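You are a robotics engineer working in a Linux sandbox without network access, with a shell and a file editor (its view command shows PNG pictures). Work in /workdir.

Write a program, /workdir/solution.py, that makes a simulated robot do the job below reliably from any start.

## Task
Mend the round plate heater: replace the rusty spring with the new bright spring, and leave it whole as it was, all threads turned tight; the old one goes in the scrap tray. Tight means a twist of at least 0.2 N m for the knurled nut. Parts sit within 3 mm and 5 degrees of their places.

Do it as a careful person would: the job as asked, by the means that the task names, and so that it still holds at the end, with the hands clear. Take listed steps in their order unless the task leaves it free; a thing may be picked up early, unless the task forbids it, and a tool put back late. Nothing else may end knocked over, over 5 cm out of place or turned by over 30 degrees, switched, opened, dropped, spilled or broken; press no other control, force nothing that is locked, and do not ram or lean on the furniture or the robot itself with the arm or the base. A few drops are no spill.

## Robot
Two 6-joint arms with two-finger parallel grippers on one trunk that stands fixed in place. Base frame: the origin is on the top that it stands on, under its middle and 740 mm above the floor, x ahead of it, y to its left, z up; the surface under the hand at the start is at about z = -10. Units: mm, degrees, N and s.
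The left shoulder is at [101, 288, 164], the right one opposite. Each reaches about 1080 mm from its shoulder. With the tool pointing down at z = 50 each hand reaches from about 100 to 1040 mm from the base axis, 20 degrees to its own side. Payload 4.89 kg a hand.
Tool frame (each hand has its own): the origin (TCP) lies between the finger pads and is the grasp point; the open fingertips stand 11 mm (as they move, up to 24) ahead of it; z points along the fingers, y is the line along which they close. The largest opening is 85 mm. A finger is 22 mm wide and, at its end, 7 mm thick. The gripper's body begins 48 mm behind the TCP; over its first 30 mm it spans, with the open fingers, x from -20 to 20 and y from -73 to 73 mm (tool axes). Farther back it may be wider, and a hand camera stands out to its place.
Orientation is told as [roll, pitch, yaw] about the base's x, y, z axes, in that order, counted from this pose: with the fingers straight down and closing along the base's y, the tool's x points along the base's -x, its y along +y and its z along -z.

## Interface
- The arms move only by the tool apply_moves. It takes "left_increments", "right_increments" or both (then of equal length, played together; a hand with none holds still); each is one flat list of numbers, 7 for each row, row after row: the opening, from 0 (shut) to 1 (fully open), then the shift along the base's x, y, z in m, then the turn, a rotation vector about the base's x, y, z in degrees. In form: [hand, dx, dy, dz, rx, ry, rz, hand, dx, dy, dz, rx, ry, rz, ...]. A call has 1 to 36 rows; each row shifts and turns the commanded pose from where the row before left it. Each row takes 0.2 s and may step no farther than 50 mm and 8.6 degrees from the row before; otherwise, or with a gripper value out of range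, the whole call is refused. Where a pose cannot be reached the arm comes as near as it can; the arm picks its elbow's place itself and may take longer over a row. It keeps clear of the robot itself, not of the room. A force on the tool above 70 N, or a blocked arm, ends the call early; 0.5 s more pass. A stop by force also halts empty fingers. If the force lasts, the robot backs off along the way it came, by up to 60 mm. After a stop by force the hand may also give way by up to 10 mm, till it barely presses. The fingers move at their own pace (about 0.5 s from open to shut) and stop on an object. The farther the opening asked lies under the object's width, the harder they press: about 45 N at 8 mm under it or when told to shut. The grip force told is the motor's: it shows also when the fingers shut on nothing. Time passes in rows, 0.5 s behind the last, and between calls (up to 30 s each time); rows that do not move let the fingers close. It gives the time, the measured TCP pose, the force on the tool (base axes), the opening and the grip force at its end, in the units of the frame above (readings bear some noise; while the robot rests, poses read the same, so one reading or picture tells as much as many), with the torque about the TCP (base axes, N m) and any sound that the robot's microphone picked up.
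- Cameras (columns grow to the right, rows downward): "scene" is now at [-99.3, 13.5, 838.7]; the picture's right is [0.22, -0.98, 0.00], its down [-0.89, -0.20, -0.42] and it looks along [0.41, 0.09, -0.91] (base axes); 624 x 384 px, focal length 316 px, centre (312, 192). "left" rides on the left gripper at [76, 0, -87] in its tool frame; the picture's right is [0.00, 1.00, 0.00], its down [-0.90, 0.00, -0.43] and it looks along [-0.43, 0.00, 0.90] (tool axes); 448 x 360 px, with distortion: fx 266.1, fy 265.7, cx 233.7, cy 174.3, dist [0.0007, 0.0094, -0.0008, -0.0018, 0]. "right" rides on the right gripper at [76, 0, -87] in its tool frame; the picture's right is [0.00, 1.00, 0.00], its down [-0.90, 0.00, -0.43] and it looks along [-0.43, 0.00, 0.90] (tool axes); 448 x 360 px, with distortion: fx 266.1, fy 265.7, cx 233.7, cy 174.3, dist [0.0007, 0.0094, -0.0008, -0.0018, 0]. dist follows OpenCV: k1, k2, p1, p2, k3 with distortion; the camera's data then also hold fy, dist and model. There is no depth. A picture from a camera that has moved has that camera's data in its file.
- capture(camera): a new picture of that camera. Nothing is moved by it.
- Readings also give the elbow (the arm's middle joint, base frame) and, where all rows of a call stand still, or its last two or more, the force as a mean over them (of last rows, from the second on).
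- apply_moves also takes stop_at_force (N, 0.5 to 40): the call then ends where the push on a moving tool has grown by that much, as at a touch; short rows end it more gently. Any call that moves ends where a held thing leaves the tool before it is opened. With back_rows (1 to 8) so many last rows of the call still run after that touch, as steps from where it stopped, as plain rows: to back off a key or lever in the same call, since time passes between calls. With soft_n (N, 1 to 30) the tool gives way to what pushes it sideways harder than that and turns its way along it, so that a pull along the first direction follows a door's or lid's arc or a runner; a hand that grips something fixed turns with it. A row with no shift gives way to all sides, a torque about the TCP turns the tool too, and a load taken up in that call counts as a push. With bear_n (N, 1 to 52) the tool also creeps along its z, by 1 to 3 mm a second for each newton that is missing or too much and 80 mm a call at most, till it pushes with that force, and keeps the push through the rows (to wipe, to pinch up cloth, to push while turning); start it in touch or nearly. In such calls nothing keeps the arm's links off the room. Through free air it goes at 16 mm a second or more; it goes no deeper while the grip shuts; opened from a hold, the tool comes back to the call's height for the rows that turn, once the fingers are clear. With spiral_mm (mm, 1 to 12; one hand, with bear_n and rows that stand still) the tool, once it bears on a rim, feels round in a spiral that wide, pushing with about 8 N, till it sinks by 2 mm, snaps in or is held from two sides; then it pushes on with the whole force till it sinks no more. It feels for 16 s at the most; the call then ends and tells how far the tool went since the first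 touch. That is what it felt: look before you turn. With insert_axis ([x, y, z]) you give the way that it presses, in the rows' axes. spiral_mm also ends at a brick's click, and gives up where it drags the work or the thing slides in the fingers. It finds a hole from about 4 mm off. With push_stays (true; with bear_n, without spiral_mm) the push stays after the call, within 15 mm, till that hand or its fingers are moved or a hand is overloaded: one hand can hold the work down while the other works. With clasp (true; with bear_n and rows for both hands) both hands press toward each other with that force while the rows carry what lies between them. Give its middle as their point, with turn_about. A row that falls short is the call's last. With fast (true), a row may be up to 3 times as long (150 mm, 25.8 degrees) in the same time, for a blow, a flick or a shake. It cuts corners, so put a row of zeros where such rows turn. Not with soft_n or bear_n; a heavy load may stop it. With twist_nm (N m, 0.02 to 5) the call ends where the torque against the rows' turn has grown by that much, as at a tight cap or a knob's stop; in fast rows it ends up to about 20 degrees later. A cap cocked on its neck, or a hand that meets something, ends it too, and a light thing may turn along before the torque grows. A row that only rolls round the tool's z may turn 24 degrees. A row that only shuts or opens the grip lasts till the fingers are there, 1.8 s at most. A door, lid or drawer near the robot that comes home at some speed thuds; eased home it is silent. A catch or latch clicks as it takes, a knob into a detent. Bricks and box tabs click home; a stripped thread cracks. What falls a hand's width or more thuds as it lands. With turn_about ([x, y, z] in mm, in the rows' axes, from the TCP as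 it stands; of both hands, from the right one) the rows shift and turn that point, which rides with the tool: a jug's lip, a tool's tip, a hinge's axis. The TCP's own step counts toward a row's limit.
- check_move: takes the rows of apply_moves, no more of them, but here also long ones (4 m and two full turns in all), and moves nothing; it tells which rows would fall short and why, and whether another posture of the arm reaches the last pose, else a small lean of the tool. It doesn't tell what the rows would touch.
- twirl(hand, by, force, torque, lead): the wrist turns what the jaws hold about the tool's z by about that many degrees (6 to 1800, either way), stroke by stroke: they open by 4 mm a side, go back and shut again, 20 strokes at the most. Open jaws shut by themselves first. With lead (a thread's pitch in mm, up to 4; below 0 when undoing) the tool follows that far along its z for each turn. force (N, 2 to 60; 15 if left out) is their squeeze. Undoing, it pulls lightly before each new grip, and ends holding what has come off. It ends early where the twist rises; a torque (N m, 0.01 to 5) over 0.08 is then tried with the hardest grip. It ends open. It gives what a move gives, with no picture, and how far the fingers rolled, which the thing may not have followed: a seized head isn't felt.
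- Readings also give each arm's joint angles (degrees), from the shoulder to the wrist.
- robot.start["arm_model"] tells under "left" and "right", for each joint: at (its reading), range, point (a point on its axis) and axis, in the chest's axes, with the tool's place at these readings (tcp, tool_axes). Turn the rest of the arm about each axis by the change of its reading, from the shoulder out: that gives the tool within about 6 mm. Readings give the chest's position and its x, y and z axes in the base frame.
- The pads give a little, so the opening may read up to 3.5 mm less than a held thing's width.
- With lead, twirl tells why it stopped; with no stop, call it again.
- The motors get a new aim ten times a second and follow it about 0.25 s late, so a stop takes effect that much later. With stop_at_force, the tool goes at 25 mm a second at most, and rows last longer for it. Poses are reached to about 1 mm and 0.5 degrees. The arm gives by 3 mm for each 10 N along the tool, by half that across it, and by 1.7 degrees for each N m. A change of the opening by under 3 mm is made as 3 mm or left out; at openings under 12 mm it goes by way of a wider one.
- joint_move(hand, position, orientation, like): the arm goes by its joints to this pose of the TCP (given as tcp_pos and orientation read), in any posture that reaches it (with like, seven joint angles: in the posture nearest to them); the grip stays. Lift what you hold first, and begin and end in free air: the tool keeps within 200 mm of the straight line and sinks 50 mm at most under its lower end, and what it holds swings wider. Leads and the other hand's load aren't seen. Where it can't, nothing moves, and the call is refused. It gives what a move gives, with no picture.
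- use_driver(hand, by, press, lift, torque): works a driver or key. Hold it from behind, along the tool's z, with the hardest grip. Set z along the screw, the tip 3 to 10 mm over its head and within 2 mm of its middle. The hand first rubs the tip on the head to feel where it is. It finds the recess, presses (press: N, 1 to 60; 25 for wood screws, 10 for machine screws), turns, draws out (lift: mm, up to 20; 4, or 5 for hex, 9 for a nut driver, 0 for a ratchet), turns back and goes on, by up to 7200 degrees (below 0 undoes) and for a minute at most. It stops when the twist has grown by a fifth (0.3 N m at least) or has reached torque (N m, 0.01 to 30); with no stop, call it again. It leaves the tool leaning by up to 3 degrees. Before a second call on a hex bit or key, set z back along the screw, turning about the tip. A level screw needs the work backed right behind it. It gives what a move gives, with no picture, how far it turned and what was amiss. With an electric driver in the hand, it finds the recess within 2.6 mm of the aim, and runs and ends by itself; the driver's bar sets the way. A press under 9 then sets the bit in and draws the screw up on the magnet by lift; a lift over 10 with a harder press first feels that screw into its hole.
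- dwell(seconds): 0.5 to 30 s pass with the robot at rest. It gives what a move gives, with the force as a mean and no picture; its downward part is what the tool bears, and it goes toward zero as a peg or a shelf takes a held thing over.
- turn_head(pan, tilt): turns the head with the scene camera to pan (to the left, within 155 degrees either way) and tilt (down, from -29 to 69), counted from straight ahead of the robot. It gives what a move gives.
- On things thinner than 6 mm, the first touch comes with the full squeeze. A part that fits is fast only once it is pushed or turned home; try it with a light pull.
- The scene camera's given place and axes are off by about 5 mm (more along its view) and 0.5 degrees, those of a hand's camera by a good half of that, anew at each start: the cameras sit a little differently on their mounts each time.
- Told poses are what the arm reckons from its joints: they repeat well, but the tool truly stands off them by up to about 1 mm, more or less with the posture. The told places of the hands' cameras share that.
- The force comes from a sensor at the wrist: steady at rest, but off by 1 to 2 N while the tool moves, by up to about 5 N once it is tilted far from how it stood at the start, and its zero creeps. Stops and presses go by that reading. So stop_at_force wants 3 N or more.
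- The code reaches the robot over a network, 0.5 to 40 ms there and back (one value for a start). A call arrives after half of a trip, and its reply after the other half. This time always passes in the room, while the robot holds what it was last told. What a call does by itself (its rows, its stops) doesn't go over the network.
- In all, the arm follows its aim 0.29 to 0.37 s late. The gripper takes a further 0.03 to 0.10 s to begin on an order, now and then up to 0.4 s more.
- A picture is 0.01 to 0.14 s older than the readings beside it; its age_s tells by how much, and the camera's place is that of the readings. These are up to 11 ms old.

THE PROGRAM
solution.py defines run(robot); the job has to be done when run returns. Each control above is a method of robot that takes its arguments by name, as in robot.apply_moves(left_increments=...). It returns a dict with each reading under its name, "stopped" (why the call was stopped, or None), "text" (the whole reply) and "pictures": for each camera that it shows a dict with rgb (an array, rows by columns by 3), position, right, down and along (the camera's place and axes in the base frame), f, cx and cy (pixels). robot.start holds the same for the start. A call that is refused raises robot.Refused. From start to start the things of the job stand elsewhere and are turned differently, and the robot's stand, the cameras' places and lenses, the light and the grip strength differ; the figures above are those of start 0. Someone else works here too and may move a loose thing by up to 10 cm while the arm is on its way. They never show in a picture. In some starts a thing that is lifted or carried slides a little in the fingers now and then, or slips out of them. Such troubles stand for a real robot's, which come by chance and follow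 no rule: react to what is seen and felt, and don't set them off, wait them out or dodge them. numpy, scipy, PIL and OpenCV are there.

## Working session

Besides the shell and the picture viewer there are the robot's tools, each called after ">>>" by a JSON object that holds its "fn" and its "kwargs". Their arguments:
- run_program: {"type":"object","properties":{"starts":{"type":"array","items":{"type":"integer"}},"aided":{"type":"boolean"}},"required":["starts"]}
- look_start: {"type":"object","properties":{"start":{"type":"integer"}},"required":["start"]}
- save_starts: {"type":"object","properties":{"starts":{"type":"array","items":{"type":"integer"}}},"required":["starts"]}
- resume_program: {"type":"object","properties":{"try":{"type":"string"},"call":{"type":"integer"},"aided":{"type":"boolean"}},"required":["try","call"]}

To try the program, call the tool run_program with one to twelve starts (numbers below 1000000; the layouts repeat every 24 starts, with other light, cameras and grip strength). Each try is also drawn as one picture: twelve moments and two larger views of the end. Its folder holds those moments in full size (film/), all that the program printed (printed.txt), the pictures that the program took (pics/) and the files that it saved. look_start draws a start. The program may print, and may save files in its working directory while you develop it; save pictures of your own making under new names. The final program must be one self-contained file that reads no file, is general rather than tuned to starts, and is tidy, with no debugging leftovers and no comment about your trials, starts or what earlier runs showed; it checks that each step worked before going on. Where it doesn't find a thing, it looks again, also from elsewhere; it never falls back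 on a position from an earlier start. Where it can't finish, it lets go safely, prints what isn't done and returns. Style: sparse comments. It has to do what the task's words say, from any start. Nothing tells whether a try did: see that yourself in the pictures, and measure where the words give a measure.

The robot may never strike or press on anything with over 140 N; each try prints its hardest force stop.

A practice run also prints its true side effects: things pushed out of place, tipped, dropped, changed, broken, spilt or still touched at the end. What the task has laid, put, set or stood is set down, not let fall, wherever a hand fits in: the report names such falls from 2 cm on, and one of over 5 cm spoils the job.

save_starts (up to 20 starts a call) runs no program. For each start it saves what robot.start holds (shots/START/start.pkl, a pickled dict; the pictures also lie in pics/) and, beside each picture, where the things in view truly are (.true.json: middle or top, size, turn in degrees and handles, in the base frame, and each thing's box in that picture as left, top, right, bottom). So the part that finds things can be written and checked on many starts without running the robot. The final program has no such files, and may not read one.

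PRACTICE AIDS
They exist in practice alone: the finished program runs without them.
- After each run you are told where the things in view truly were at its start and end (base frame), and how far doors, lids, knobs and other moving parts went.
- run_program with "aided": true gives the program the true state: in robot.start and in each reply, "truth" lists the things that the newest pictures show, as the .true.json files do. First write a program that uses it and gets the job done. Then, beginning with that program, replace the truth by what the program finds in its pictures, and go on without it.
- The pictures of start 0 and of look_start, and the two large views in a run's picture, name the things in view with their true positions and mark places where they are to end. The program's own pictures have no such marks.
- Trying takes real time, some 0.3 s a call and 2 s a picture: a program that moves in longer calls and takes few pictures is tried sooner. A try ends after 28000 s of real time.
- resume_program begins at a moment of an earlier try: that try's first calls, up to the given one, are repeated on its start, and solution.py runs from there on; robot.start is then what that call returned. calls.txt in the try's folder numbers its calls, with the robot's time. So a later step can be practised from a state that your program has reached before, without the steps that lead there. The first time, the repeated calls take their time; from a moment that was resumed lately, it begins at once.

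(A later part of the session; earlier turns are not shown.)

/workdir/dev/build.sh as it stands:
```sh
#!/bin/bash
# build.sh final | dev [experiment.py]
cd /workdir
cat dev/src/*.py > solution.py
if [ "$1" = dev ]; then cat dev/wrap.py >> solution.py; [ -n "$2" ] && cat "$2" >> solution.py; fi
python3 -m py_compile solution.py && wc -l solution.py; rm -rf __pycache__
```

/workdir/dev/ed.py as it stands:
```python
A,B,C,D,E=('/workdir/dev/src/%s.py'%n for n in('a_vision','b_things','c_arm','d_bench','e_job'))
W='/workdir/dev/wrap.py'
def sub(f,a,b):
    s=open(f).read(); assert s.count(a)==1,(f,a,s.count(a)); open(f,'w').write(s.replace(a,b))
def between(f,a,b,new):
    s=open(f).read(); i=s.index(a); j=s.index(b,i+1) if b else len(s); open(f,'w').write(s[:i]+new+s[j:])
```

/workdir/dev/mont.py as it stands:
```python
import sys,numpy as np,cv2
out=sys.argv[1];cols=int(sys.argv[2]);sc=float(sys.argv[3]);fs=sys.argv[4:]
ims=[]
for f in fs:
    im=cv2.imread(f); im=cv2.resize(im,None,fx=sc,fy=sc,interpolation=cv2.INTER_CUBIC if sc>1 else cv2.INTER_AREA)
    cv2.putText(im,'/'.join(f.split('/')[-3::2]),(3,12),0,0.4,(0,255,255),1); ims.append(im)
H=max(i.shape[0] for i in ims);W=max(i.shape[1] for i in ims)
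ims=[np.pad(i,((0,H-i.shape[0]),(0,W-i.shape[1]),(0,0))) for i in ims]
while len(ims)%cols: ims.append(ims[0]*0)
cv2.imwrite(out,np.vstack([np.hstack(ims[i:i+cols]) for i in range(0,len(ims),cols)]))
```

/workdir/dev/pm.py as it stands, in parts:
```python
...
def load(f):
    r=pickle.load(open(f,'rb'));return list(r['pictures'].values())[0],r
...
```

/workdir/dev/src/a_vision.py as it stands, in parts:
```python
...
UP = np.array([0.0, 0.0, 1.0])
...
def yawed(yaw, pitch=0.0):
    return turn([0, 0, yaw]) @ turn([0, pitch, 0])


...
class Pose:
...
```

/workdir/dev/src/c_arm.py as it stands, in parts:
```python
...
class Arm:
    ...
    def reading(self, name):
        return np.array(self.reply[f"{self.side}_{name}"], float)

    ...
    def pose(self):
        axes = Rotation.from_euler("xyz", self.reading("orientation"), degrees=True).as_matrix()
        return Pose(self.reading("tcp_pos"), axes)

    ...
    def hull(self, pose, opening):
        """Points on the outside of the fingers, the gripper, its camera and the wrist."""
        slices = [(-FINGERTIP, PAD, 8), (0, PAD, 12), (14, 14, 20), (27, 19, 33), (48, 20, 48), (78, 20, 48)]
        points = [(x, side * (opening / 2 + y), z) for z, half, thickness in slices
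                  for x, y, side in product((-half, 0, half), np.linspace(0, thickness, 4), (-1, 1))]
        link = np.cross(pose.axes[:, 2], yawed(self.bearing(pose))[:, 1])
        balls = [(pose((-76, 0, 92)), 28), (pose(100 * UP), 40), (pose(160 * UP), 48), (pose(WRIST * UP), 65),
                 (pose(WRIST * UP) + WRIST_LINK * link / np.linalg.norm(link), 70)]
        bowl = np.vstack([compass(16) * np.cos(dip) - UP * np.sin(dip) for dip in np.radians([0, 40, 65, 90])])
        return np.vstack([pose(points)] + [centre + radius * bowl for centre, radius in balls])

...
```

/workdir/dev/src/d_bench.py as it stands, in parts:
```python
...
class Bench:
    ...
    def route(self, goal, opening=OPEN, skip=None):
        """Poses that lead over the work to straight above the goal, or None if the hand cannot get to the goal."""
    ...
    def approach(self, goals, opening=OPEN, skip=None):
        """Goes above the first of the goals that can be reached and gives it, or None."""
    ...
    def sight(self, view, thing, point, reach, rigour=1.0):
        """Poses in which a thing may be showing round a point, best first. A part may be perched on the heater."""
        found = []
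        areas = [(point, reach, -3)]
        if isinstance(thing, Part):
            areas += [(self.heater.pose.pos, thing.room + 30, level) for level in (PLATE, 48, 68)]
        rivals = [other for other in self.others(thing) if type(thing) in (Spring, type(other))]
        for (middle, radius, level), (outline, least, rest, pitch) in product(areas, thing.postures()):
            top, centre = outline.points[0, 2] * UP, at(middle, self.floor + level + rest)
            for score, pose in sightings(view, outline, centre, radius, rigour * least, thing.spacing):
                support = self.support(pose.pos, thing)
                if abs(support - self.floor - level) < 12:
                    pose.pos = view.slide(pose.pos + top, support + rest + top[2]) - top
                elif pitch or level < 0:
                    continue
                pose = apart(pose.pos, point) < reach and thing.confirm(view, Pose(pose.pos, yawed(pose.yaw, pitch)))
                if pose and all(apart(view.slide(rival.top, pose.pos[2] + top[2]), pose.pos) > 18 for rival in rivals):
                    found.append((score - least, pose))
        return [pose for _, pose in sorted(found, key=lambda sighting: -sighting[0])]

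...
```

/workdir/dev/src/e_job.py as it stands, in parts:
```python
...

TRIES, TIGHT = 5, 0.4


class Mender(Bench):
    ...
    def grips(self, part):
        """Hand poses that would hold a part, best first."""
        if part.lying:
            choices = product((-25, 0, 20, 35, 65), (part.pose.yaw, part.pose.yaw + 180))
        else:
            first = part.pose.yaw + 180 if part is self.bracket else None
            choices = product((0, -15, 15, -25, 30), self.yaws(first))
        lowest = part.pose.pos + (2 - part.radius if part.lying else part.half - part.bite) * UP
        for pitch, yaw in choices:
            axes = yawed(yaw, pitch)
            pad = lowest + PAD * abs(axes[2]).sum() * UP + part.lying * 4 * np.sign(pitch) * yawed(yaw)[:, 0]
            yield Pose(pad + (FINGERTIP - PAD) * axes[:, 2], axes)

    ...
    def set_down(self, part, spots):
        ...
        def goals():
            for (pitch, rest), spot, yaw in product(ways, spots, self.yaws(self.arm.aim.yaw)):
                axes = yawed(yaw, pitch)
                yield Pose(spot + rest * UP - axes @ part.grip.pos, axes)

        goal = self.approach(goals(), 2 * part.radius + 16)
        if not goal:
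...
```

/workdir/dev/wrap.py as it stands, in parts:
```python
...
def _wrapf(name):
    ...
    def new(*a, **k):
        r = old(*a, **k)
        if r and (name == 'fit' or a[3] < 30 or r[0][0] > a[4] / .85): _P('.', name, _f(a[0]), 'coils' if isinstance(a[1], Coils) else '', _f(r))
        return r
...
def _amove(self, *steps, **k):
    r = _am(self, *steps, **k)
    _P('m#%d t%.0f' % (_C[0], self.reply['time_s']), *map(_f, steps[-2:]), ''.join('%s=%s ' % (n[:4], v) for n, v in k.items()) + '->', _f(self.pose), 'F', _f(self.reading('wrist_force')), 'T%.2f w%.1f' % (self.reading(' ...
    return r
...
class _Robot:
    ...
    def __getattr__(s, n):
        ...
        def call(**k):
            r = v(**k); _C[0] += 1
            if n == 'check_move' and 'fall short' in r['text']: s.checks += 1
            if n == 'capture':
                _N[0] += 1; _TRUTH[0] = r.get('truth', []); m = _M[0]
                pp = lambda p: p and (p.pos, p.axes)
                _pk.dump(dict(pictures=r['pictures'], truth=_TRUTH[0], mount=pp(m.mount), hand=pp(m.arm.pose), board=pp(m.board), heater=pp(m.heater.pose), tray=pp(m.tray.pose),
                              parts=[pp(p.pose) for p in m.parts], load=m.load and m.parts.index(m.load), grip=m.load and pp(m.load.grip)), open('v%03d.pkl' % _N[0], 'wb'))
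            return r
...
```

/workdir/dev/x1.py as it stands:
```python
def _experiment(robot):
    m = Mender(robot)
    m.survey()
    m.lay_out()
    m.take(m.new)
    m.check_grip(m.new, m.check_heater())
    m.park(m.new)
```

View /workdir/pics/m.png

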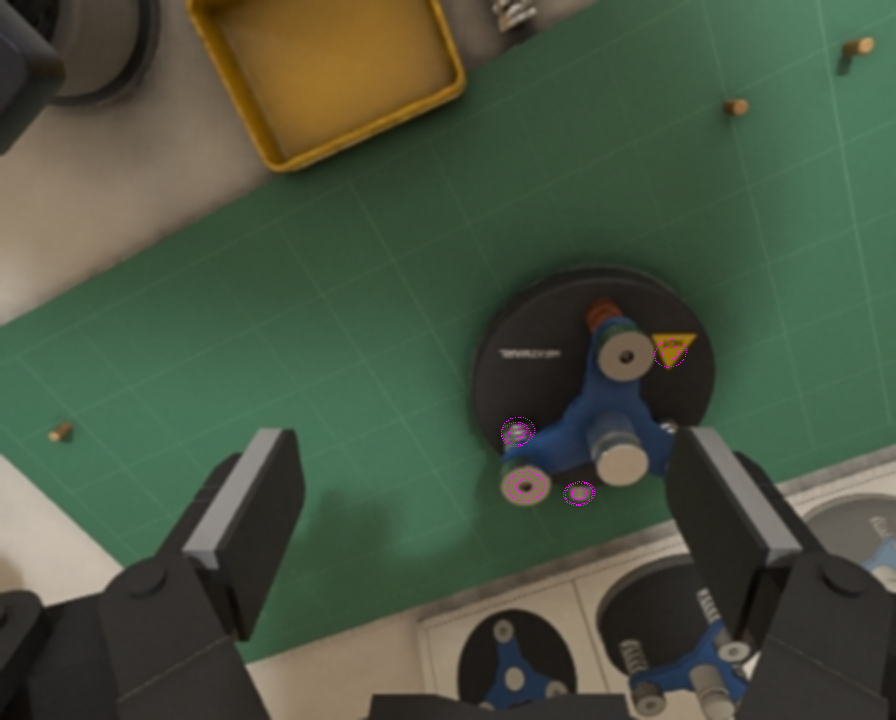

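```bash
cd /workdir/dev && python3 - <<'X'
from ed import *
sub(D,"        if isinstance(thing, Part):\n","        if isinstance(thing, Part) and thing.pose:\n")
sub(E,'''                yield Pose(spot + rest * UP - axes @ part.grip.pos, axes)

        goal = self.approach(goals(), 2 * part.radius + 16)''','''                goal = Pose(spot + rest * UP - axes @ part.grip.pos, axes)
                regrip = part is self.new and rest != part.half
                if not regrip or self.route(Pose(goal.pos + 4 * UP, yawed(yaw, RIGHTING)), 2 * part.radius + 16):
                    yield goal

        goal = self.approach(goals(), 2 * part.radius + 16)''')
sub(E,"product((-25, 0, 20, 35, 65), (","product((RIGHTING, 0, 20, 35, 65), (")
sub(E,"TRIES, TIGHT = 5, 0.4\n","TRIES, TIGHT = 5, 0.4\nRIGHTING = -25  # a lying spring that is taken at this pitch can be stood up\n")
sub(W,"if n == 'check_move' and 'fall short' in r['text']: s.checks += 1","if n == 'check_move' and 'fall short' in r['text']:\n                s.checks += 1; print(_C[0], r['text'][:400].replace('\\n', ' '), file=open('refused.txt', 'a'))")
sub(W,"if r and (name == 'fit' or a[3] < 30 or r[0][0] > a[4] / .85)","if r and (name == 'fit' or a[3] < 30)")
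X
cd .. && dev/build.sh dev dev/x1.py
```

```text
1084 solution.py
```

>>> {"fn": "run_program", "kwargs": {"starts": [11,12,2036,6], "aided": true}}

```text
start 11: the program ran to its end; ended at 123 s after 89 calls; force stops 0; side effects: none; picture: runs/015_start11/film.png
truly, at the start (base frame, mm): round plate heater middle [348.0, 88.0, 40.0], turned -128.0 degrees; bright spring middle [143.0, 177.0, 0.0], turned -104.0 degrees; spring bracket middle [333.0, 99.0, 79.0], turned -128.0 degrees; knurled nut middle [303.0, 123.0, 74.0], turned -128.0 degrees; knurled nut middle [337.0, 39.0, 74.0], turned -128.0 degrees; knurled nut middle [392.0, 111.0, 74.0], turned -128.0 degrees; scrap tray top [111.0, 95.0, 0.0], turned -106.0 degrees; leaflet middle [602.0, 26.0, 123.0], turned -102.0 degrees; green project board middle [318.0, 70.0, 2.0], turned -103.0 degrees
truly, at the end (base frame, mm): round plate heater middle [348.0, 88.0, 40.0], turned -128.0 degrees; bright spring middle [392.0, -31.0, 16.0], turned -10.0 degrees; bright spring middle [337.0, 39.0, 44.0], turned -128.0 degrees; bright spring middle [392.0, 111.0, 44.0], turned -128.0 degrees; spring bracket middle [333.0, 99.0, 79.0], turned -128.0 degrees; knurled nut middle [303.0, 123.0, 74.0], turned -128.0 degrees; knurled nut middle [337.0, 39.0, 74.0], turned -128.0 degrees; knurled nut middle [392.0, 111.0, 74.0], turned -128.0 degrees; scrap tray top [111.0, 95.0, 0.0], turned -106.0 degrees; green project board middle [318.0, 70.0, 2.0], turned -103.0 degrees; leaflet middle [602.0, 26.0, 123.0], turned -102.0 degrees; scrap tray middle [110.0, 95.0, 8.0], turned -106.0 degrees
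real 161 s, 89 calls, 19 pictures, 0 refusals

start 12: the program ran to its end; ended at 72 s after 60 calls; force stops 0; side effects: none; picture: runs/015_start12/film.png
truly, at the start (base frame, mm): round plate heater middle [395.0, 5.0, 43.0], turned -45.0 degrees; bright spring middle [152.0, -22.0, 4.0], turned 80.0 degrees; bright spring middle [442.0, -12.0, 48.0], turned -45.0 degrees; spring bracket middle [382.0, -8.0, 83.0], turned -45.0 degrees; knurled nut middle [355.0, -36.0, 78.0], turned -45.0 degrees; knurled nut middle [442.0, -12.0, 78.0], turned -45.0 degrees; knurled nut middle [378.0, 51.0, 78.0], turned -45.0 degrees; scrap tray top [220.0, -186.0, 8.0], turned -98.0 degrees; leaflet middle [636.0, -43.0, 127.0], turned -97.0 degrees; green project board middle [345.0, -12.0, 6.0], turned -98.0 degrees
truly, at the end (base frame, mm): round plate heater middle [395.0, 5.0, 43.0], turned -45.0 degrees; bright spring middle [142.0, 63.0, 4.0], turned 101.0 degrees; bright spring middle [378.0, 51.0, 48.0], turned -45.0 degrees; spring bracket middle [382.0, -8.0, 83.0], turned -45.0 degrees; knurled nut middle [355.0, -36.0, 78.0], turned -45.0 degrees; knurled nut middle [378.0, 51.0, 78.0], turned -45.0 degrees; rusty spring middle [355.0, -36.0, 48.0], turned -45.0 degrees; scrap tray top [220.0, -186.0, 8.0], turned -98.0 degrees; scrap tray middle [220.0, -186.0, 16.0], turned -98.0 degrees; green project board middle [345.0, -12.0, 6.0], turned -98.0 degrees
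"solution.py", line 551, in move
    raise Trouble(f"the {part.name} is not in the fingers")
<run_path>.Trouble: the new spring is not in the fingers

real 94 s, 60 calls, 14 pictures, 7 refusals

start 2036: the program ran to its end; ended at 120 s after 101 calls; force stops 0; side effects: none; picture: runs/015_start2036/film.png
truly, at the start (base frame, mm): round plate heater middle [281.0, 88.0, 41.0], turned -114.0 degrees; bright spring middle [81.0, 38.0, 1.0], turned 85.0 degrees; spring bracket middle [264.0, 96.0, 80.0], turned -114.0 degrees; knurled nut middle [229.0, 112.0, 75.0], turned -114.0 degrees; knurled nut middle [282.0, 38.0, 75.0], turned -114.0 degrees; knurled nut middle [318.0, 121.0, 75.0], turned -114.0 degrees; scrap tray top [157.0, -105.0, 5.0], turned -96.0 degrees; leaflet middle [561.0, 33.0, 125.0], turned -97.0 degrees; green project board middle [278.0, 72.0, 4.0], turned -96.0 degrees
truly, at the end (base frame, mm): round plate heater middle [281.0, 88.0, 41.0], turned -114.0 degrees; bright spring middle [338.0, -18.0, 17.0], turned -121.0 degrees; bright spring middle [282.0, 38.0, 45.0], turned -114.0 degrees; bright spring middle [318.0, 121.0, 45.0], turned -114.0 degrees; spring bracket middle [264.0, 96.0, 80.0], turned -114.0 degrees; knurled nut middle [229.0, 112.0, 75.0], turned -114.0 degrees; knurled nut middle [282.0, 38.0, 75.0], turned -114.0 degrees; knurled nut middle [318.0, 121.0, 75.0], turned -114.0 degrees; scrap tray top [157.0, -105.0, 5.0], turned -96.0 degrees; green project board middle [278.0, 72.0, 4.0], turned -96.0 degrees; leaflet middle [561.0, 33.0, 125.0], turned -97.0 degrees; scrap tray middle [157.0, -105.0, 14.0], turned -96.0 degrees
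real 163 s, 101 calls, 19 pictures, 12 refusals

start 6: the program ran to its end; ended at 86 s after 85 calls; force stops 0; side effects: none; picture: runs/015_start6/film.png
truly, at the start (base frame, mm): round plate heater middle [257.0, 46.0, 48.0], turned -113.0 degrees; bright spring middle [98.0, -14.0, 24.0], turned -32.0 degrees; spring bracket middle [240.0, 53.0, 87.0], turned -113.0 degrees; knurled nut middle [204.0, 68.0, 82.0], turned -113.0 degrees; knurled nut middle [258.0, -4.0, 82.0], turned -113.0 degrees; knurled nut middle [294.0, 79.0, 82.0], turned -113.0 degrees; scrap tray top [138.0, -157.0, 12.0], turned -98.0 degrees; leaflet middle [560.0, -3.0, 132.0], turned -100.0 degrees; green project board middle [264.0, 17.0, 11.0], turned -98.0 degrees
truly, at the end (base frame, mm): round plate heater middle [257.0, 46.0, 48.0], turned -113.0 degrees; bright spring middle [326.0, -52.0, 24.0], turned -31.0 degrees; bright spring middle [258.0, -4.0, 52.0], turned -113.0 degrees; bright spring middle [294.0, 79.0, 52.0], turned -113.0 degrees; spring bracket middle [240.0, 53.0, 87.0], turned -113.0 degrees; knurled nut middle [204.0, 68.0, 82.0], turned -113.0 degrees; knurled nut middle [258.0, -4.0, 82.0], turned -113.0 degrees; knurled nut middle [294.0, 79.0, 82.0], turned -113.0 degrees; scrap tray top [138.0, -157.0, 12.0], turned -98.0 degrees; green project board middle [264.0, 17.0, 11.0], turned -98.0 degrees; leaflet middle [560.0, -3.0, 132.0], turned -100.0 degrees; scrap tray middle [138.0, -157.0, 21.0], turned -98.0 degrees
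real 120 s, 85 calls, 17 pictures, 15 refusals
```

```bash
cd /workdir && sed -n '/find new/,$p' runs/015_start12/log.txt | cut -c1-190 | head -18; sed -n '/< find.*L90/,$p' runs/015_start11/log.txt | grep -v 'lower\|^ *>' | cut -c1-170; cut -c1-330 runs/015_start12/refused.txt | head -3;cut -c1-330 runs/015_start6/refused.txt | sed -n '1p;5p;9p'
```

```text
 > find new spring
  m#51 t53 (196.1 0.7 152.7|45.1) 85 -> (196.8 0.6 153.7|45.0) F [0.3 -0.4 -0.2] T0.01 w85.2 
  m#54 t55 (193.7 10.8 152.7|45.1) 85 -> (194.5 10.5 152.2|44.9) F [0.2 -0.6 0.1] T0.01 w85.2 
  . sightings v14 coils [[0.55,(157.4 -24.6 9.0|168.0)]]
 < find  (157.8 -24.2 3.0|168.0 L90.0) true [152.0, -22.0, 4.0] 80.0/90
 > lift new spring
  m#57 t63 (167.1 -26.2 152.7|168.0 L25.0) 34.50 -> (167.6 -26.0 152.5|168.2 L24.9) F [-0.2 0.3 -0.4] T0.01 w34.5 
  > lower (167.1 -26.2 22.1|168.0 L25.0)
   m#58 t69 (167.1 -26.2 30.1|168.0 L25.0) pace=5 stop=4 -> (167.6 -26.0 30.2|168.2 L24.9) F [-0.1 0.1 -0.3] T0.02 w34.5 
   m#59 t70 (167.1 -26.2 22.1|168.0 L25.0) pace=2 stop=4 -> (167.5 -26.5 24.0|168.3 L24.9) F [-0.5 0.1 0.1] T0.00 w34.5 row 4 the force on the tool changed by as much as was asked; the comma
  < lower 1.90 
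  m#60 t72 0 -> (167.5 -26.5 24.0|168.3 L24.9) F [0.0 -0.1 0.2] T-0.01 w0.0 
 ! lift Trouble('the new spring is not in the fingers')
! lay_out Trouble('the new spring is not in the fingers')
Traceback (most recent call last):
  File "solution.py", line 1075, in run
    try: (globals().get('_experiment') or _run)(r)
         ~~~~~~~~~~~~~~~~~~~~~~~~~~~~~~~~~~~~~~^^^
< lay_out  
  m#69 t93 (234.9 152.2 149.4|-38.0) 85 -> (234.4 152.2 149.3|-38.2) F [0.3 -0.1 -0.1] T-0.01 w85.1 
  m#72 t96 (274.5 121.1 149.4|-38.0) 85 -> (274.5 121.2 149.4|-38.2) F [-0.5 0.6 0.3] T0.00 w85.1 
  . sightings v18  [[0.88,(235.0 151.8 12.4|0.0)]]
  . fit [v17,v18]  [(234.7 152.3 17.7|0.0),0.88]
 < find  (234.7 152.3 17.7|0.0) true [235.0, 152.0, 16.0] -11.0/180
  m#75 t99 (234.7 152.3 149.4|-38.0) 34.50 -> (234.3 152.6 149.3|-38.1) F [-0.1 -0.5 0.0] T-0.01 w34.6 
   m#76 t104 (234.7 152.3 47.7|-38.0) pace=5 stop=4 -> (234.7 152.4 47.7|-38.1) F [-0.3 -0.3 0.2] T-0.01 w34.6 
   m#77 t105 (234.7 152.3 39.7|-38.0) pace=2 stop=4 -> (234.7 152.4 39.6|-38.1) F [-0.3 0.2 0.4] T0.00 w34.6 
  m#78 t106 0 -> (234.6 152.4 39.6|-38.1) F [-1.3 0.0 0.9] T0.00 w18.8 
  m#79 t109 (234.7 152.3 76.7|-38.0) pace=5 stop=10 -> (234.7 152.3 76.3|-38.1) F [0.2 -0.4 -0.5] T-0.02 w18.8 
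  m#80 t110 (234.7 152.3 149.4|-38.0) pace=25 -> (234.5 152.5 149.0|-38.1) F [-0.6 -0.5 0.1] T-0.01 w18.8 
 < lift  (234.5 152.4 127.1|-0.0) grip (-0.0 0.0 -21.9|38.1)
< take  (234.5 152.4 127.1|-0.0)
 m#82 t112 (234.7 152.3 149.4|-38.0) (355.7 81.5 149.4|-38.0) -> (355.1 81.7 148.4|-38.2) F [0.0 0.1 0.2] T-0.01 w18.8 
 . fit [v19]  [(344.5 90.7 -0.6|142.9),0.66]
< check_heater v19 
 . sightings v19  [[0.80,(355.0 81.6 126.5|0.0)]]
 . fit [v19]  [(354.5 82.1 126.5|0.0),0.87]
< check_grip  (355.0 81.6 126.5|-0.1) true [356.0, 81.0, 125.0] -10.0/180 grip (-0.0 0.0 -22.8|38.2)
  m#85 t113 (355.7 81.5 149.4|-38.0) (391.4 -30.5 149.4|-38.0) -> (390.5 -30.3 149.6|-38.2) F [-0.2 -0.1 -0.2] T-0.01 w18.8 
   m#86 t118 (391.4 -30.5 46.2|-38.0) pace=5 stop=4 -> (391.3 -30.7 46.9|-38.1) F [0.2 -0.1 0.6] T-0.01 w18.8 
   m#87 t120 (391.4 -30.5 26.2|-38.0) pace=2 stop=4 -> (391.5 -30.8 39.4|-38.1) F [-0.3 0.2 1.3] T-0.01 w18.8 row 7 the force on the tool changed by as much as was asked;
  m#88 t121 30.80 -> (391.5 -30.8 39.4|-38.1) F [-0.2 0.2 0.9] T-0.01 w30.4 
  m#89 t123 (391.4 -30.5 149.4|-38.0) pace=25 -> (391.2 -30.5 150.0|-38.1) F [0.1 0.4 0.4] T-0.02 w30.4 
 < set_down  (391.5 -30.9 16.6|0.1)
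< park  (391.5 -30.9 16.6|0.1)
37 left hand would fall short: row 4, 5 (row 4: the arm would meet the other arm; short by 22.0 mm and 0.0 degrees; no clear posture reaches the last pose from here; it does with the tool turned by [-15.0, 0.0, 0.0] degrees about the base axes)
38 left hand would fall short: row 6, 7 (row 6: the arm would meet the other arm; short by 21.0 mm and 0.0 degrees; no clear posture reaches the last pose from here; it does with the tool turned by [-15.0, 0.0, 0.0] degrees about the base axes)
39 left hand would fall short: row 4, 5 (row 4: the arm would meet the other arm; short by 18.0 mm and 1.0 degrees; no clear posture reaches the last pose from here; it does with the tool turned by [-14.0, 5.0, 0.0] degrees about the base axes)
37 left hand would fall short: row 4, 5 (row 4: the arm would meet the other arm; short by 24.0 mm and 0.0 degrees; no clear posture reaches the last pose from here; it does with the tool turned by [-28.0, 12.0, 0.0] degrees about the base axes)
41 left hand would fall short: row 4, 5 (row 4: the arm would meet the other arm; short by 24.0 mm and 2.0 degrees; no clear posture reaches the last pose from here; it does with the tool turned by [-30.0, 2.0, 0.0] degrees about the base axes)
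48 left hand would fall short: row 2, 3 (row 2: the arm would meet the other arm; short by 11.0 mm and 15.0 degrees; no clear posture reaches the last pose from here; it does with the tool turned by [-30.0, -1.0, 0.0] degrees about the base axes)
```

View /workdir/runs/015_start11/film.png

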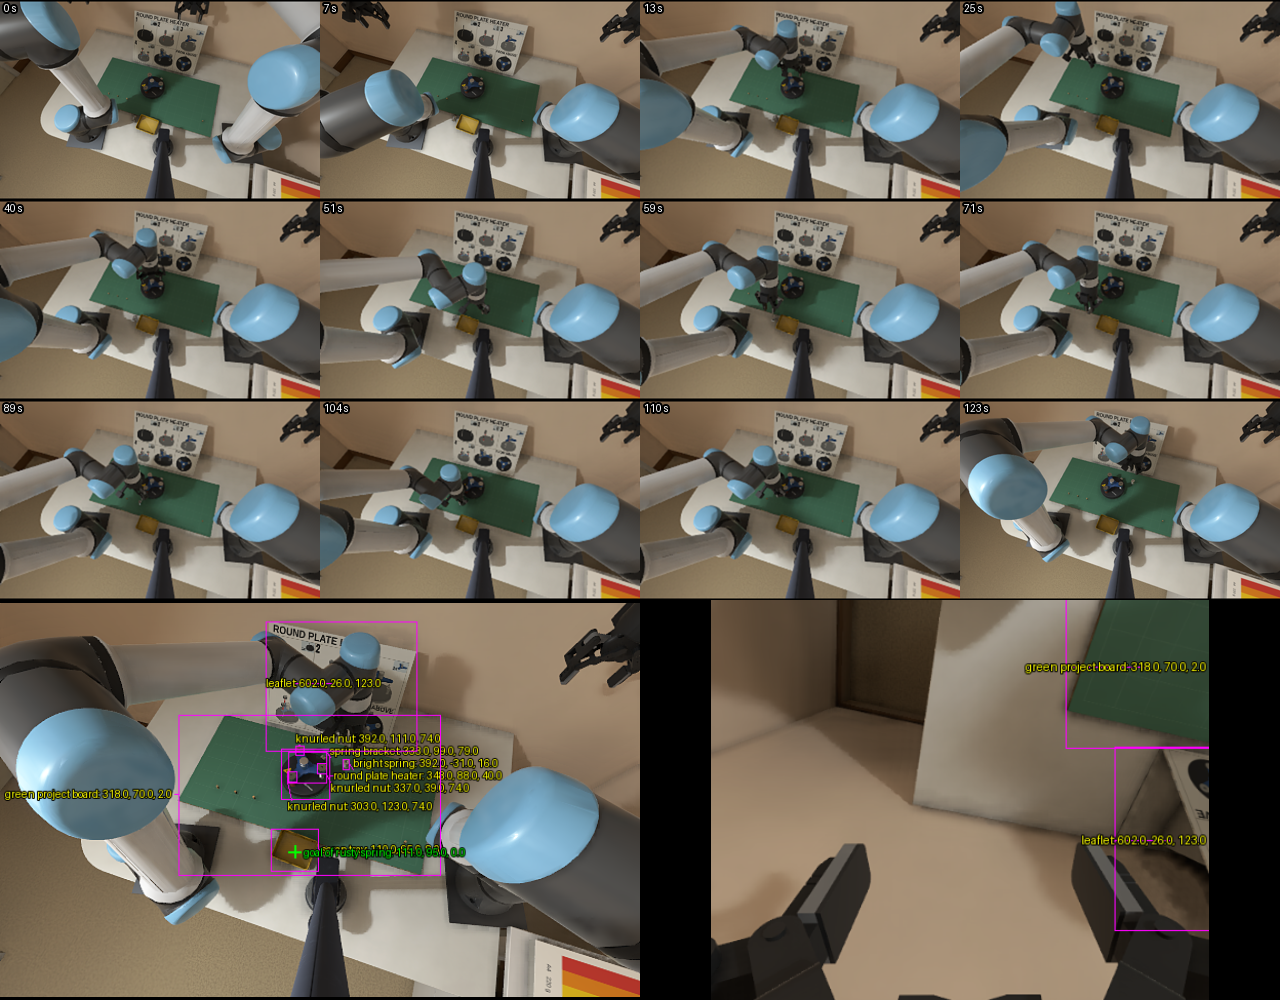

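```bash
cd /workdir/dev && python3 - <<'X'
from ed import *
sub(C,"(pose(100 * UP), 40), (pose(160 * UP), 48)","(pose(105 * UP), 46), (pose(160 * UP), 58)")
sub(W,"'T%.2f w%.1f' % (self.reading('ft_torque')[2], self.width)","'T%.2f,%.2f,%.2f w%.1f' % (*self.reading('ft_torque'), self.width)")
sub(W,"""(r or '').replace('stopped in ', '').replace('(left hand): ', '')[:70])""","""(r or '').replace('stopped in ', '').replace('(left hand): ', '').replace('the force on the tool changed by as much as was asked', 'TOUCH').split('; the comm')[0][:90])""")
X
cd .. && dev/build.sh dev
```

```text
1077 solution.py
```

>>> {"fn": "run_program", "kwargs": {"starts": [12,0], "aided": true}}

```text
start 12: the program ran to its end; ended at 626 s after 8245 calls; force stops 0; side effects: none; picture: runs/016_start12/film.png
truly, at the start (base frame, mm): round plate heater middle [395.0, 5.0, 43.0], turned -45.0 degrees; bright spring middle [152.0, -22.0, 4.0], turned 80.0 degrees; bright spring middle [442.0, -12.0, 48.0], turned -45.0 degrees; spring bracket middle [382.0, -8.0, 83.0], turned -45.0 degrees; knurled nut middle [355.0, -36.0, 78.0], turned -45.0 degrees; knurled nut middle [442.0, -12.0, 78.0], turned -45.0 degrees; knurled nut middle [378.0, 51.0, 78.0], turned -45.0 degrees; scrap tray top [220.0, -186.0, 8.0], turned -98.0 degrees; leaflet middle [636.0, -43.0, 127.0], turned -97.0 degrees; green project board middle [345.0, -12.0, 6.0], turned -98.0 degrees
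truly, at the end (base frame, mm): round plate heater middle [395.0, 5.0, 43.0], turned -45.0 degrees; bright spring middle [246.0, -10.0, 20.0], turned -90.0 degrees; bright spring middle [442.0, -13.0, 48.0], turned -45.0 degrees; bright spring middle [378.0, 51.0, 48.0], turned -45.0 degrees; spring bracket middle [359.0, -182.0, 23.0], turned -45.0 degrees; knurled nut middle [308.0, -90.0, 12.0], turned 101.0 degrees; knurled nut middle [450.0, -111.0, 12.0], turned 103.0 degrees; knurled nut middle [361.0, 119.0, 12.0], turned 130.0 degrees; rusty spring middle [221.0, -187.0, 24.0], turned -103.0 degrees; scrap tray top [220.0, -186.0, 8.0], turned -98.0 degrees
Stopped because the rusty spring was not found. Not done: put the rusty spring in the scrap tray; put on the new spring; put back the bracket; screw nut 1 tight; screw nut 2 tight; screw nut 3 tight.
real 2182 s, 8245 calls, 24 pictures, 8035 refusals

start 0: the program ran to its end; ended at 769 s after 2093 calls; force stops 0; side effects: none; picture: runs/016_start0/film.png
truly, at the start (base frame, mm): round plate heater middle [357.0, 126.0, 39.0], turned -93.0 degrees; bright spring middle [195.0, 55.0, 15.0], turned -30.0 degrees; bright spring middle [376.0, 80.0, 43.0], turned -93.0 degrees; bright spring middle [381.0, 170.0, 43.0], turned -93.0 degrees; spring bracket middle [339.0, 127.0, 78.0], turned -93.0 degrees; knurled nut middle [300.0, 130.0, 73.0], turned -93.0 degrees; knurled nut middle [376.0, 80.0, 73.0], turned -93.0 degrees; knurled nut middle [381.0, 170.0, 73.0], turned -93.0 degrees; rusty spring middle [300.0, 130.0, 43.0], turned -93.0 degrees; scrap tray top [171.0, -29.0, 3.0], turned -176.0 degrees; leaflet middle [618.0, 20.0, 123.0], turned -94.0 degrees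; green project board middle [325.0, 13.0, 2.0], turned -92.0 degrees
truly, at the end (base frame, mm): round plate heater middle [356.0, 127.0, 39.0], turned -93.0 degrees; bright spring middle [195.0, 55.0, 15.0], turned -30.0 degrees; bright spring middle [375.0, 81.0, 43.0], turned -93.0 degrees; bright spring middle [379.0, 170.0, 43.0], turned -93.0 degrees; spring bracket middle [330.0, -46.0, 18.0], turned -93.0 degrees; knurled nut middle [229.0, 102.0, 7.0], turned 70.0 degrees; knurled nut middle [418.0, 22.0, 7.0], turned 80.0 degrees; knurled nut middle [403.0, 239.0, 7.0], turned 77.0 degrees; rusty spring middle [170.0, -29.0, 19.0], turned -93.0 degrees; scrap tray top [171.0, -29.0, 3.0], turned -176.0 degrees
Stopped because the scrap tray was not found. Not done: put the rusty spring in the scrap tray; put on the new spring; put back the bracket; screw nut 1 tight; screw nut 2 tight; screw nut 3 tight.
real 1400 s, 2093 calls, 111 pictures, 1627 refusals
```

```bash
cd /workdir && sed -n '/> scrap/,$p' runs/016_start12/log.txt | cut -c1-190 | head -44; sed -n '20p;40p;400p' runs/016_start12/refused.txt | cut -c1-300; echo; sed -n '/set_down rusty/,$p' runs/016_start0/log.txt | cut -c1-190 | sed -n '8,32p'
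```

```text
> scrap
 > sits rusty spring
  > check_heater
   m#200 t375 (402.9 12.1 152.9|45.2) 85 -> (402.7 12.3 152.9|45.3) F [0.1 -0.6 0.0] T0.10,0.01,0.02 w85.2 
   . fit [v22]  [(392.3 1.7 2.9|-134.2),0.83]
  < check_heater v22 
  . sightings v22  [[0.93,(355.7 -35.4 48.9|0.0)]]
 < sits True (355.7 -35.4 46.9|-134.8) true [355.0, -36.0, 48.0] -43.0/0
 > lift rusty spring
  m#203 t377 (355.7 -35.4 152.9|45.2) 34.50 -> (355.5 -35.2 152.8|45.3) F [-0.2 -0.1 0.2] T0.03,-0.05,0.02 w34.5 
  > lower (355.7 -35.4 68.9|45.2)
   m#204 t381 (355.7 -35.4 76.9|45.2) pace=5 stop=4 -> (355.6 -35.2 77.0|45.3) F [0.2 -0.3 0.8] T0.07,0.01,0.02 w34.5 
   m#205 t383 (355.7 -35.4 68.9|45.2) pace=2 stop=4 -> (355.8 -35.0 69.1|45.3) F [-0.1 -0.2 0.6] T0.05,-0.05,0.02 w34.5 
  < lower 0.20 
  m#206 t384 0 -> (355.8 -35.0 69.1|45.3) F [0.1 -0.3 0.5] T0.07,-0.01,0.02 w18.9 
  m#207 t386 (355.7 -35.4 105.9|45.2) pace=5 stop=10 -> (355.7 -35.0 105.9|45.3) F [0.0 -0.4 -0.2] T0.05,-0.01,-0.02 w18.9 
  m#208 t387 (355.7 -35.4 152.9|45.2) pace=25 -> (355.8 -35.0 152.6|45.3) F [0.2 -0.2 -0.7] T0.03,0.01,0.00 w18.9 
 < lift  (355.5 -35.2 130.4|-134.8) grip (-0.3 0.0 -22.2|179.9)
 > find scrap tray
  m#216 t389 (355.7 -35.4 152.9|45.2) (220.3 -186.3 152.9|5.2) -> (220.0 -186.4 153.0|5.5) F [0.5 0.0 0.1] T0.01,0.07,0.02 w18.9 
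  m#220 t393 (392.3 1.6 222.9|45.2) (233.4 -172.2 152.9|45.2) -> (234.3 -170.3 153.5|45.2) F [0.3 -0.1 -0.3] T0.01,0.02,0.03 w18.9 
  . sightings v24  [[0.92,(221.3 -186.4 -0.1|81.0)]]
  . fit [v23,v24]  [(220.5 -186.2 2.9|82.1),0.82]
 < find  (220.5 -186.2 2.9|82.1) true [220.0, -186.0, 8.0] -98.0/None
 > set_down rusty spring [220.5 -186.2 6.9]
  m#234 t398 (392.3 1.6 222.9|-14.8) (220.8 -186.3 152.9|-14.8) -> (221.2 -186.2 153.6|-14.3) F [0.2 0.0 0.0] T0.02,0.00,0.02 w18.9 
  > lower (220.8 -186.3 45.1|-14.8)
   m#235 t402 (220.8 -186.3 53.1|-14.8) pace=5 stop=4 -> (221.1 -186.7 53.9|-14.8) F [0.1 -0.3 0.2] T0.06,-0.01,0.00 w18.9 
   m#236 t404 (220.8 -186.3 33.1|-14.8) pace=2 stop=4 -> (221.1 -186.5 45.1|-14.8) F [0.3 -0.3 0.6] T0.08,0.00,0.02 w18.9 row 7 TOUCH
  < lower 0.00 
  m#237 t405 30.90 -> (221.1 -186.5 45.1|-14.8) F [0.3 -0.1 0.7] T0.04,0.02,0.02 w30.8 
  m#238 t406 (220.8 -186.3 152.9|-14.8) pace=25 -> (221.3 -186.4 74.3|-14.8) F [-0.1 -0.2 -0.1] T0.05,-0.03,-0.01 w30.8 
 < set_down  (220.7 -186.4 22.9|165.1)
 > find rusty spring
 ! find Trouble('the rusty spring was not found')
! scrap Trouble('the rusty spring was not found')
m#1833 t448 (220.8 -186.3 152.9|-14.8) pace=25 -> (221.3 -186.4 74.3|-14.8) F [0.0 -0.3 0.0] T0.06,-0.02,0.00 w30.8 
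> scrap
 > sits rusty spring
 < sits False (220.7 -186.4 22.9|165.1) true [234.0, -171.0, 132.0] -43.0/0
 > find rusty spring
 ! find Trouble('the rusty spring was not found')
! scrap Trouble('the rusty spring was not found')
m#3442 t490 (220.8 -186.3 152.9|-14.8) pace=25 -> (221.3 -186.4 74.3|-14.8) F [0.2 -0.6 0.3] T0.11,0.01,0.00 w30.8 
209 left hand would fall short: row 4, 5 (row 4: the arm would meet the other arm; short by 22.0 mm and 0.0 degrees; no clear posture reaches the last pose from here; it does with the tool turned by [-15.0, 0.0, 0.0] degrees about the base axes)
241 left hand would fall short: row 1, 2, 3, 4 (row 1: the arm would meet the other arm; short by 79.0 mm and 0.0 degrees; no clear posture reaches the last pose from here; it does with the tool turned by [-14.0, 5.0, 0.0] degrees about the base axes)
601 left hand would fall short: row 1, 2, 3, 4, 5, 6 (row 1: the arm would meet the other arm; short by 79.0 mm and 0.0 degrees; another posture of the arm reaches the last pose)

  m#182 t354 (169.5 -28.2 148.7|-3.0) pace=25 -> (168.7 -27.5 148.7|-2.5) F [0.5 -0.7 -0.9] T0.07,0.06,0.03 w30.7 
 < set_down  (169.5 -28.6 18.7|177.0)
 > find rusty spring
  m#184 t356 (169.5 -28.6 148.7|-3.0) 85 -> (169.0 -28.5 148.6|-2.5) F [0.2 -0.6 -0.5] T0.04,0.04,0.01 w84.8 
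  m#187 t358 (219.8 -31.0 148.7|-3.0) 85 -> (219.7 -30.4 148.6|-2.5) F [-0.5 -0.5 -0.3] T0.05,-0.08,0.01 w84.8 
  . sightings v24  [[0.88,(170.8 -28.4 11.7|0.0)]]
  . fit [v23,v24]  [(169.9 -28.1 19.0|0.0),0.82]
 < find  (169.9 -28.1 19.0|0.0) true [170.0, -29.0, 19.0] -93.0/0
 > find scrap tray
  m#190 t360 (169.9 -28.2 148.7|-3.0) 85 -> (169.7 -28.1 148.3|-2.5) F [0.3 -0.4 0.1] T0.05,0.05,0.04 w84.8 
  m#193 t362 (233.2 16.0 218.7|-3.0) 85 -> (232.8 16.4 218.7|-2.5) F [-0.2 -0.1 -0.3] T-0.03,-0.01,-0.01 w84.8 
  m#196 t364 (73.3 22.8 218.7|-3.0) 85 -> (72.4 23.4 218.7|-2.5) F [1.0 -0.5 -0.4] T0.06,0.17,0.01 w84.8 
  m#199 t366 (199.3 65.3 148.7|-3.0) 85 -> (199.7 66.2 148.7|-2.5) F [-0.1 -0.5 0.1] T0.04,-0.02,0.01 w84.8 
  m#202 t368 (111.2 68.6 148.7|-3.0) 85 -> (111.3 69.0 149.0|-2.5) F [0.7 -0.5 -0.4] T0.08,0.09,0.00 w84.8 
  m#205 t370 (226.4 -143.9 218.7|-3.0) 85 -> (227.2 -143.2 218.4|-2.5) F [-0.1 0.0 -0.2] T-0.01,0.01,0.00 w84.8 
  m#253 t378 (39.2 -83.6 218.7|-63.0) 85 -> (40.6 -82.3 218.8|-62.8) F [0.9 -0.3 -0.3] T0.03,0.12,0.02 w84.8 
  m#356 t385 (239.9 175.8 218.7|-3.0) 85 -> (239.7 175.3 218.5|-2.8) F [0.3 -0.7 0.2] T0.07,0.04,0.00 w84.8 
  m#359 t388 (393.0 9.2 218.7|-3.0) 85 -> (392.7 8.6 218.6|-2.8) F [-0.1 -0.6 0.1] T0.04,-0.03,0.01 w84.8 
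  m#362 t390 (80.1 182.6 218.7|-3.0) 85 -> (80.7 182.9 218.1|-2.8) F [0.5 -1.0 0.3] T0.12,0.10,0.02 w84.8 
  m#365 t394 (386.2 -150.7 218.7|-3.0) 85 -> (386.6 -150.9 218.5|-2.8) F [0.4 0.2 0.1] T-0.05,0.06,0.01 w84.8 
  m#368 t397 (219.6 -303.7 218.7|-3.0) 85 -> (221.4 -302.5 218.4|-2.8) F [0.6 0.0 0.0] T-0.02,0.11,0.02 w84.8 
  m#473 t405 (399.8 169.1 218.7|-3.0) 85 -> (399.6 169.5 218.7|-2.8) F [0.4 -0.5 0.1] T0.06,0.05,0.00 w84.8 
  m#476 t409 (379.4 -310.5 218.7|-3.0) 85 -> (378.7 -310.5 218.0|-2.8) F [0.5 0.1 -0.2] T-0.02,0.09,0.01 w84.8 
  m#479 t413 (246.7 335.7 218.7|-3.0) 85 -> (246.1 335.8 218.4|-2.8) F [0.2 -0.5 0.0] T0.09,0.03,0.01 w84.8 
  m#567 t422 (60.0 225.5 218.7|77.0) 85 -> (60.4 225.9 218.3|77.4) F [0.7 -0.5 0.2] T0.07,0.10,0.03 w84.8 
```

```bash
cd /workdir && python3 dev/mont.py pics/m.png 5 0.55 $(for s in $(seq 0 23); do echo shots/$s/pics/000_scene.png; done) && python3 - <<'E'
import json
for s in list(range(24)):
    T=json.load(open(f'shots/{s}/pics/000_scene.true.json'))['things']
    print(s,[t.get('centre',t.get('top'))[:2] for t in T if t['name'].startswith('scrap')][:1],end='; ')
E
```

```text
[ WARN:0@0.143] global loadsave.cpp:275 findDecoder imread_('shots/15/pics/000_scene.png'): can't open/read file: check file path/integrity
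Traceback (most recent call last):
  File "/workdir/dev/mont.py", line 5, in <module>
    im=cv2.imread(f); im=cv2.resize(im,None,fx=sc,fy=sc,interpolation=cv2.INTER_CUBIC if sc>1 else cv2.INTER_AREA)
                         ~~~~~~~~~~^^^^^^^^^^^^^^^^^^^^^^^^^^^^^^^^^^^^^^^^^^^^^^^^^^^^^^^^^^^^^^^^^^^^^^^^^^^^^^^
cv2.error: OpenCV(4.12.0) /io/opencv/modules/imgproc/src/resize.cpp:4208: error: (-215:Assertion failed) !ssize.empty() in function 'resize'
```

View /workdir/pics/m.png

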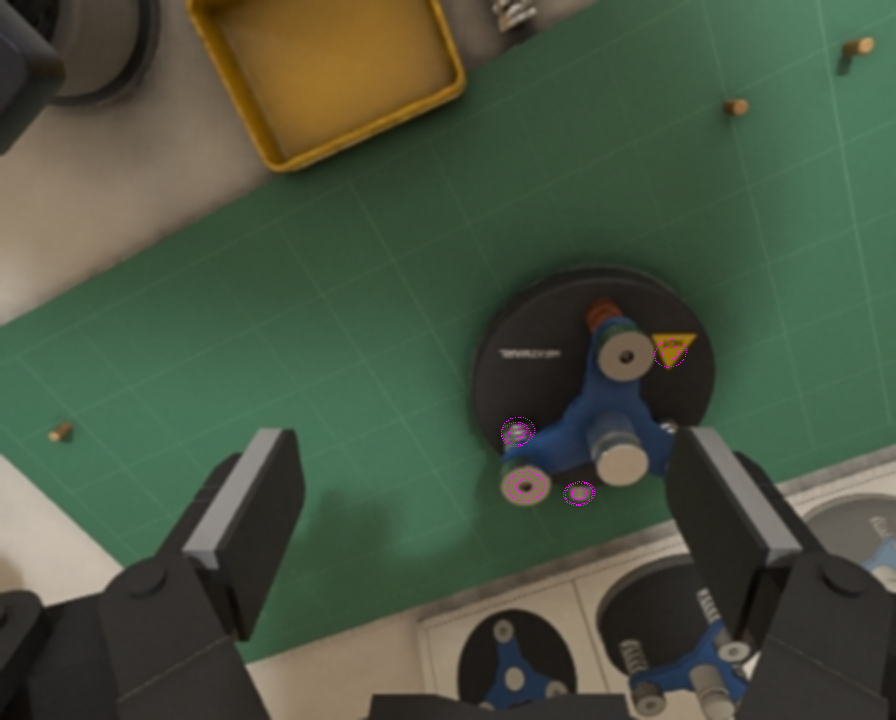

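```bash
cd /workdir && python3 dev/mont.py pics/m.png 5 0.55 $(for s in $(seq 0 14) 39 $(seq 16 23); do echo shots/$s/pics/000_scene.png; done) && python3 - <<'E'
import json,glob
for s in sorted(int(x.split('/')[1]) for x in glob.glob('shots/*/pics/000_scene.true.json')):
    T=json.load(open(f'shots/{s}/pics/000_scene.true.json'))['things']
    print(s,*[tuple(map(int,t.get('centre',t.get('top'))[:2])) for t in T if t['name'].startswith('scrap')][:1],end='; ')
E
```

```text
0 (171, -29); 1 (270, -117); 2 (248, -150); 3 (279, -65); 4 (122, -108); 5 (190, -153); 6 (138, -157); 7 (251, -128); 8 (179, -131); 9 (189, -107); 10 (162, -122); 11 (111, 95); 12 (220, -186); 13 (132, -59); 14 (190, -118); 16 (164, -46); 17 (130, -178); 18 (112, -25); 19; 20 (256, -117); 21 (181, 61); 22 (144, 157); 23 (165, -85); 24 (171, -29); 35 (111, 95); 39 (268, -135); 43 (248, -100); 67 (247, -100); 1000 (164, -46); 1001 (169, -120); 2016 (171, -29); 2017 (270, -117); 2018 (260, -101); 2019 (279, -65); 2020 (180, -148); 2021 (190, -153); 2022 (138, -157); 2023 (201, -126); 2024 (179, -131); 2025 (189, -107); 2026 (162, -122); 2027 (111, 95); 2029 (132, -59); 2030 (190, -118); 2032 (164, -46); 2033 (169, -120); 2034 (112, -25); 2035 (248, -100); 2036 (157, -105); 2037 (181, 61); 2038 (144, 157); 2039 (165, -85); 480001 (270, -117); 480004 (122, -108); 480006 (138, -157); 480009 (189, -107); 480011 (111, 95); 480013 (132, -59); 480014 (133, -160); 480015 (268, -135); 480017 (169, -120); 480018 (112, -25); 480019 (247, -100); 480020 (157, -105); 480022 (144, 157); 720015 (268, -135); 720019 (247, -100); 
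```

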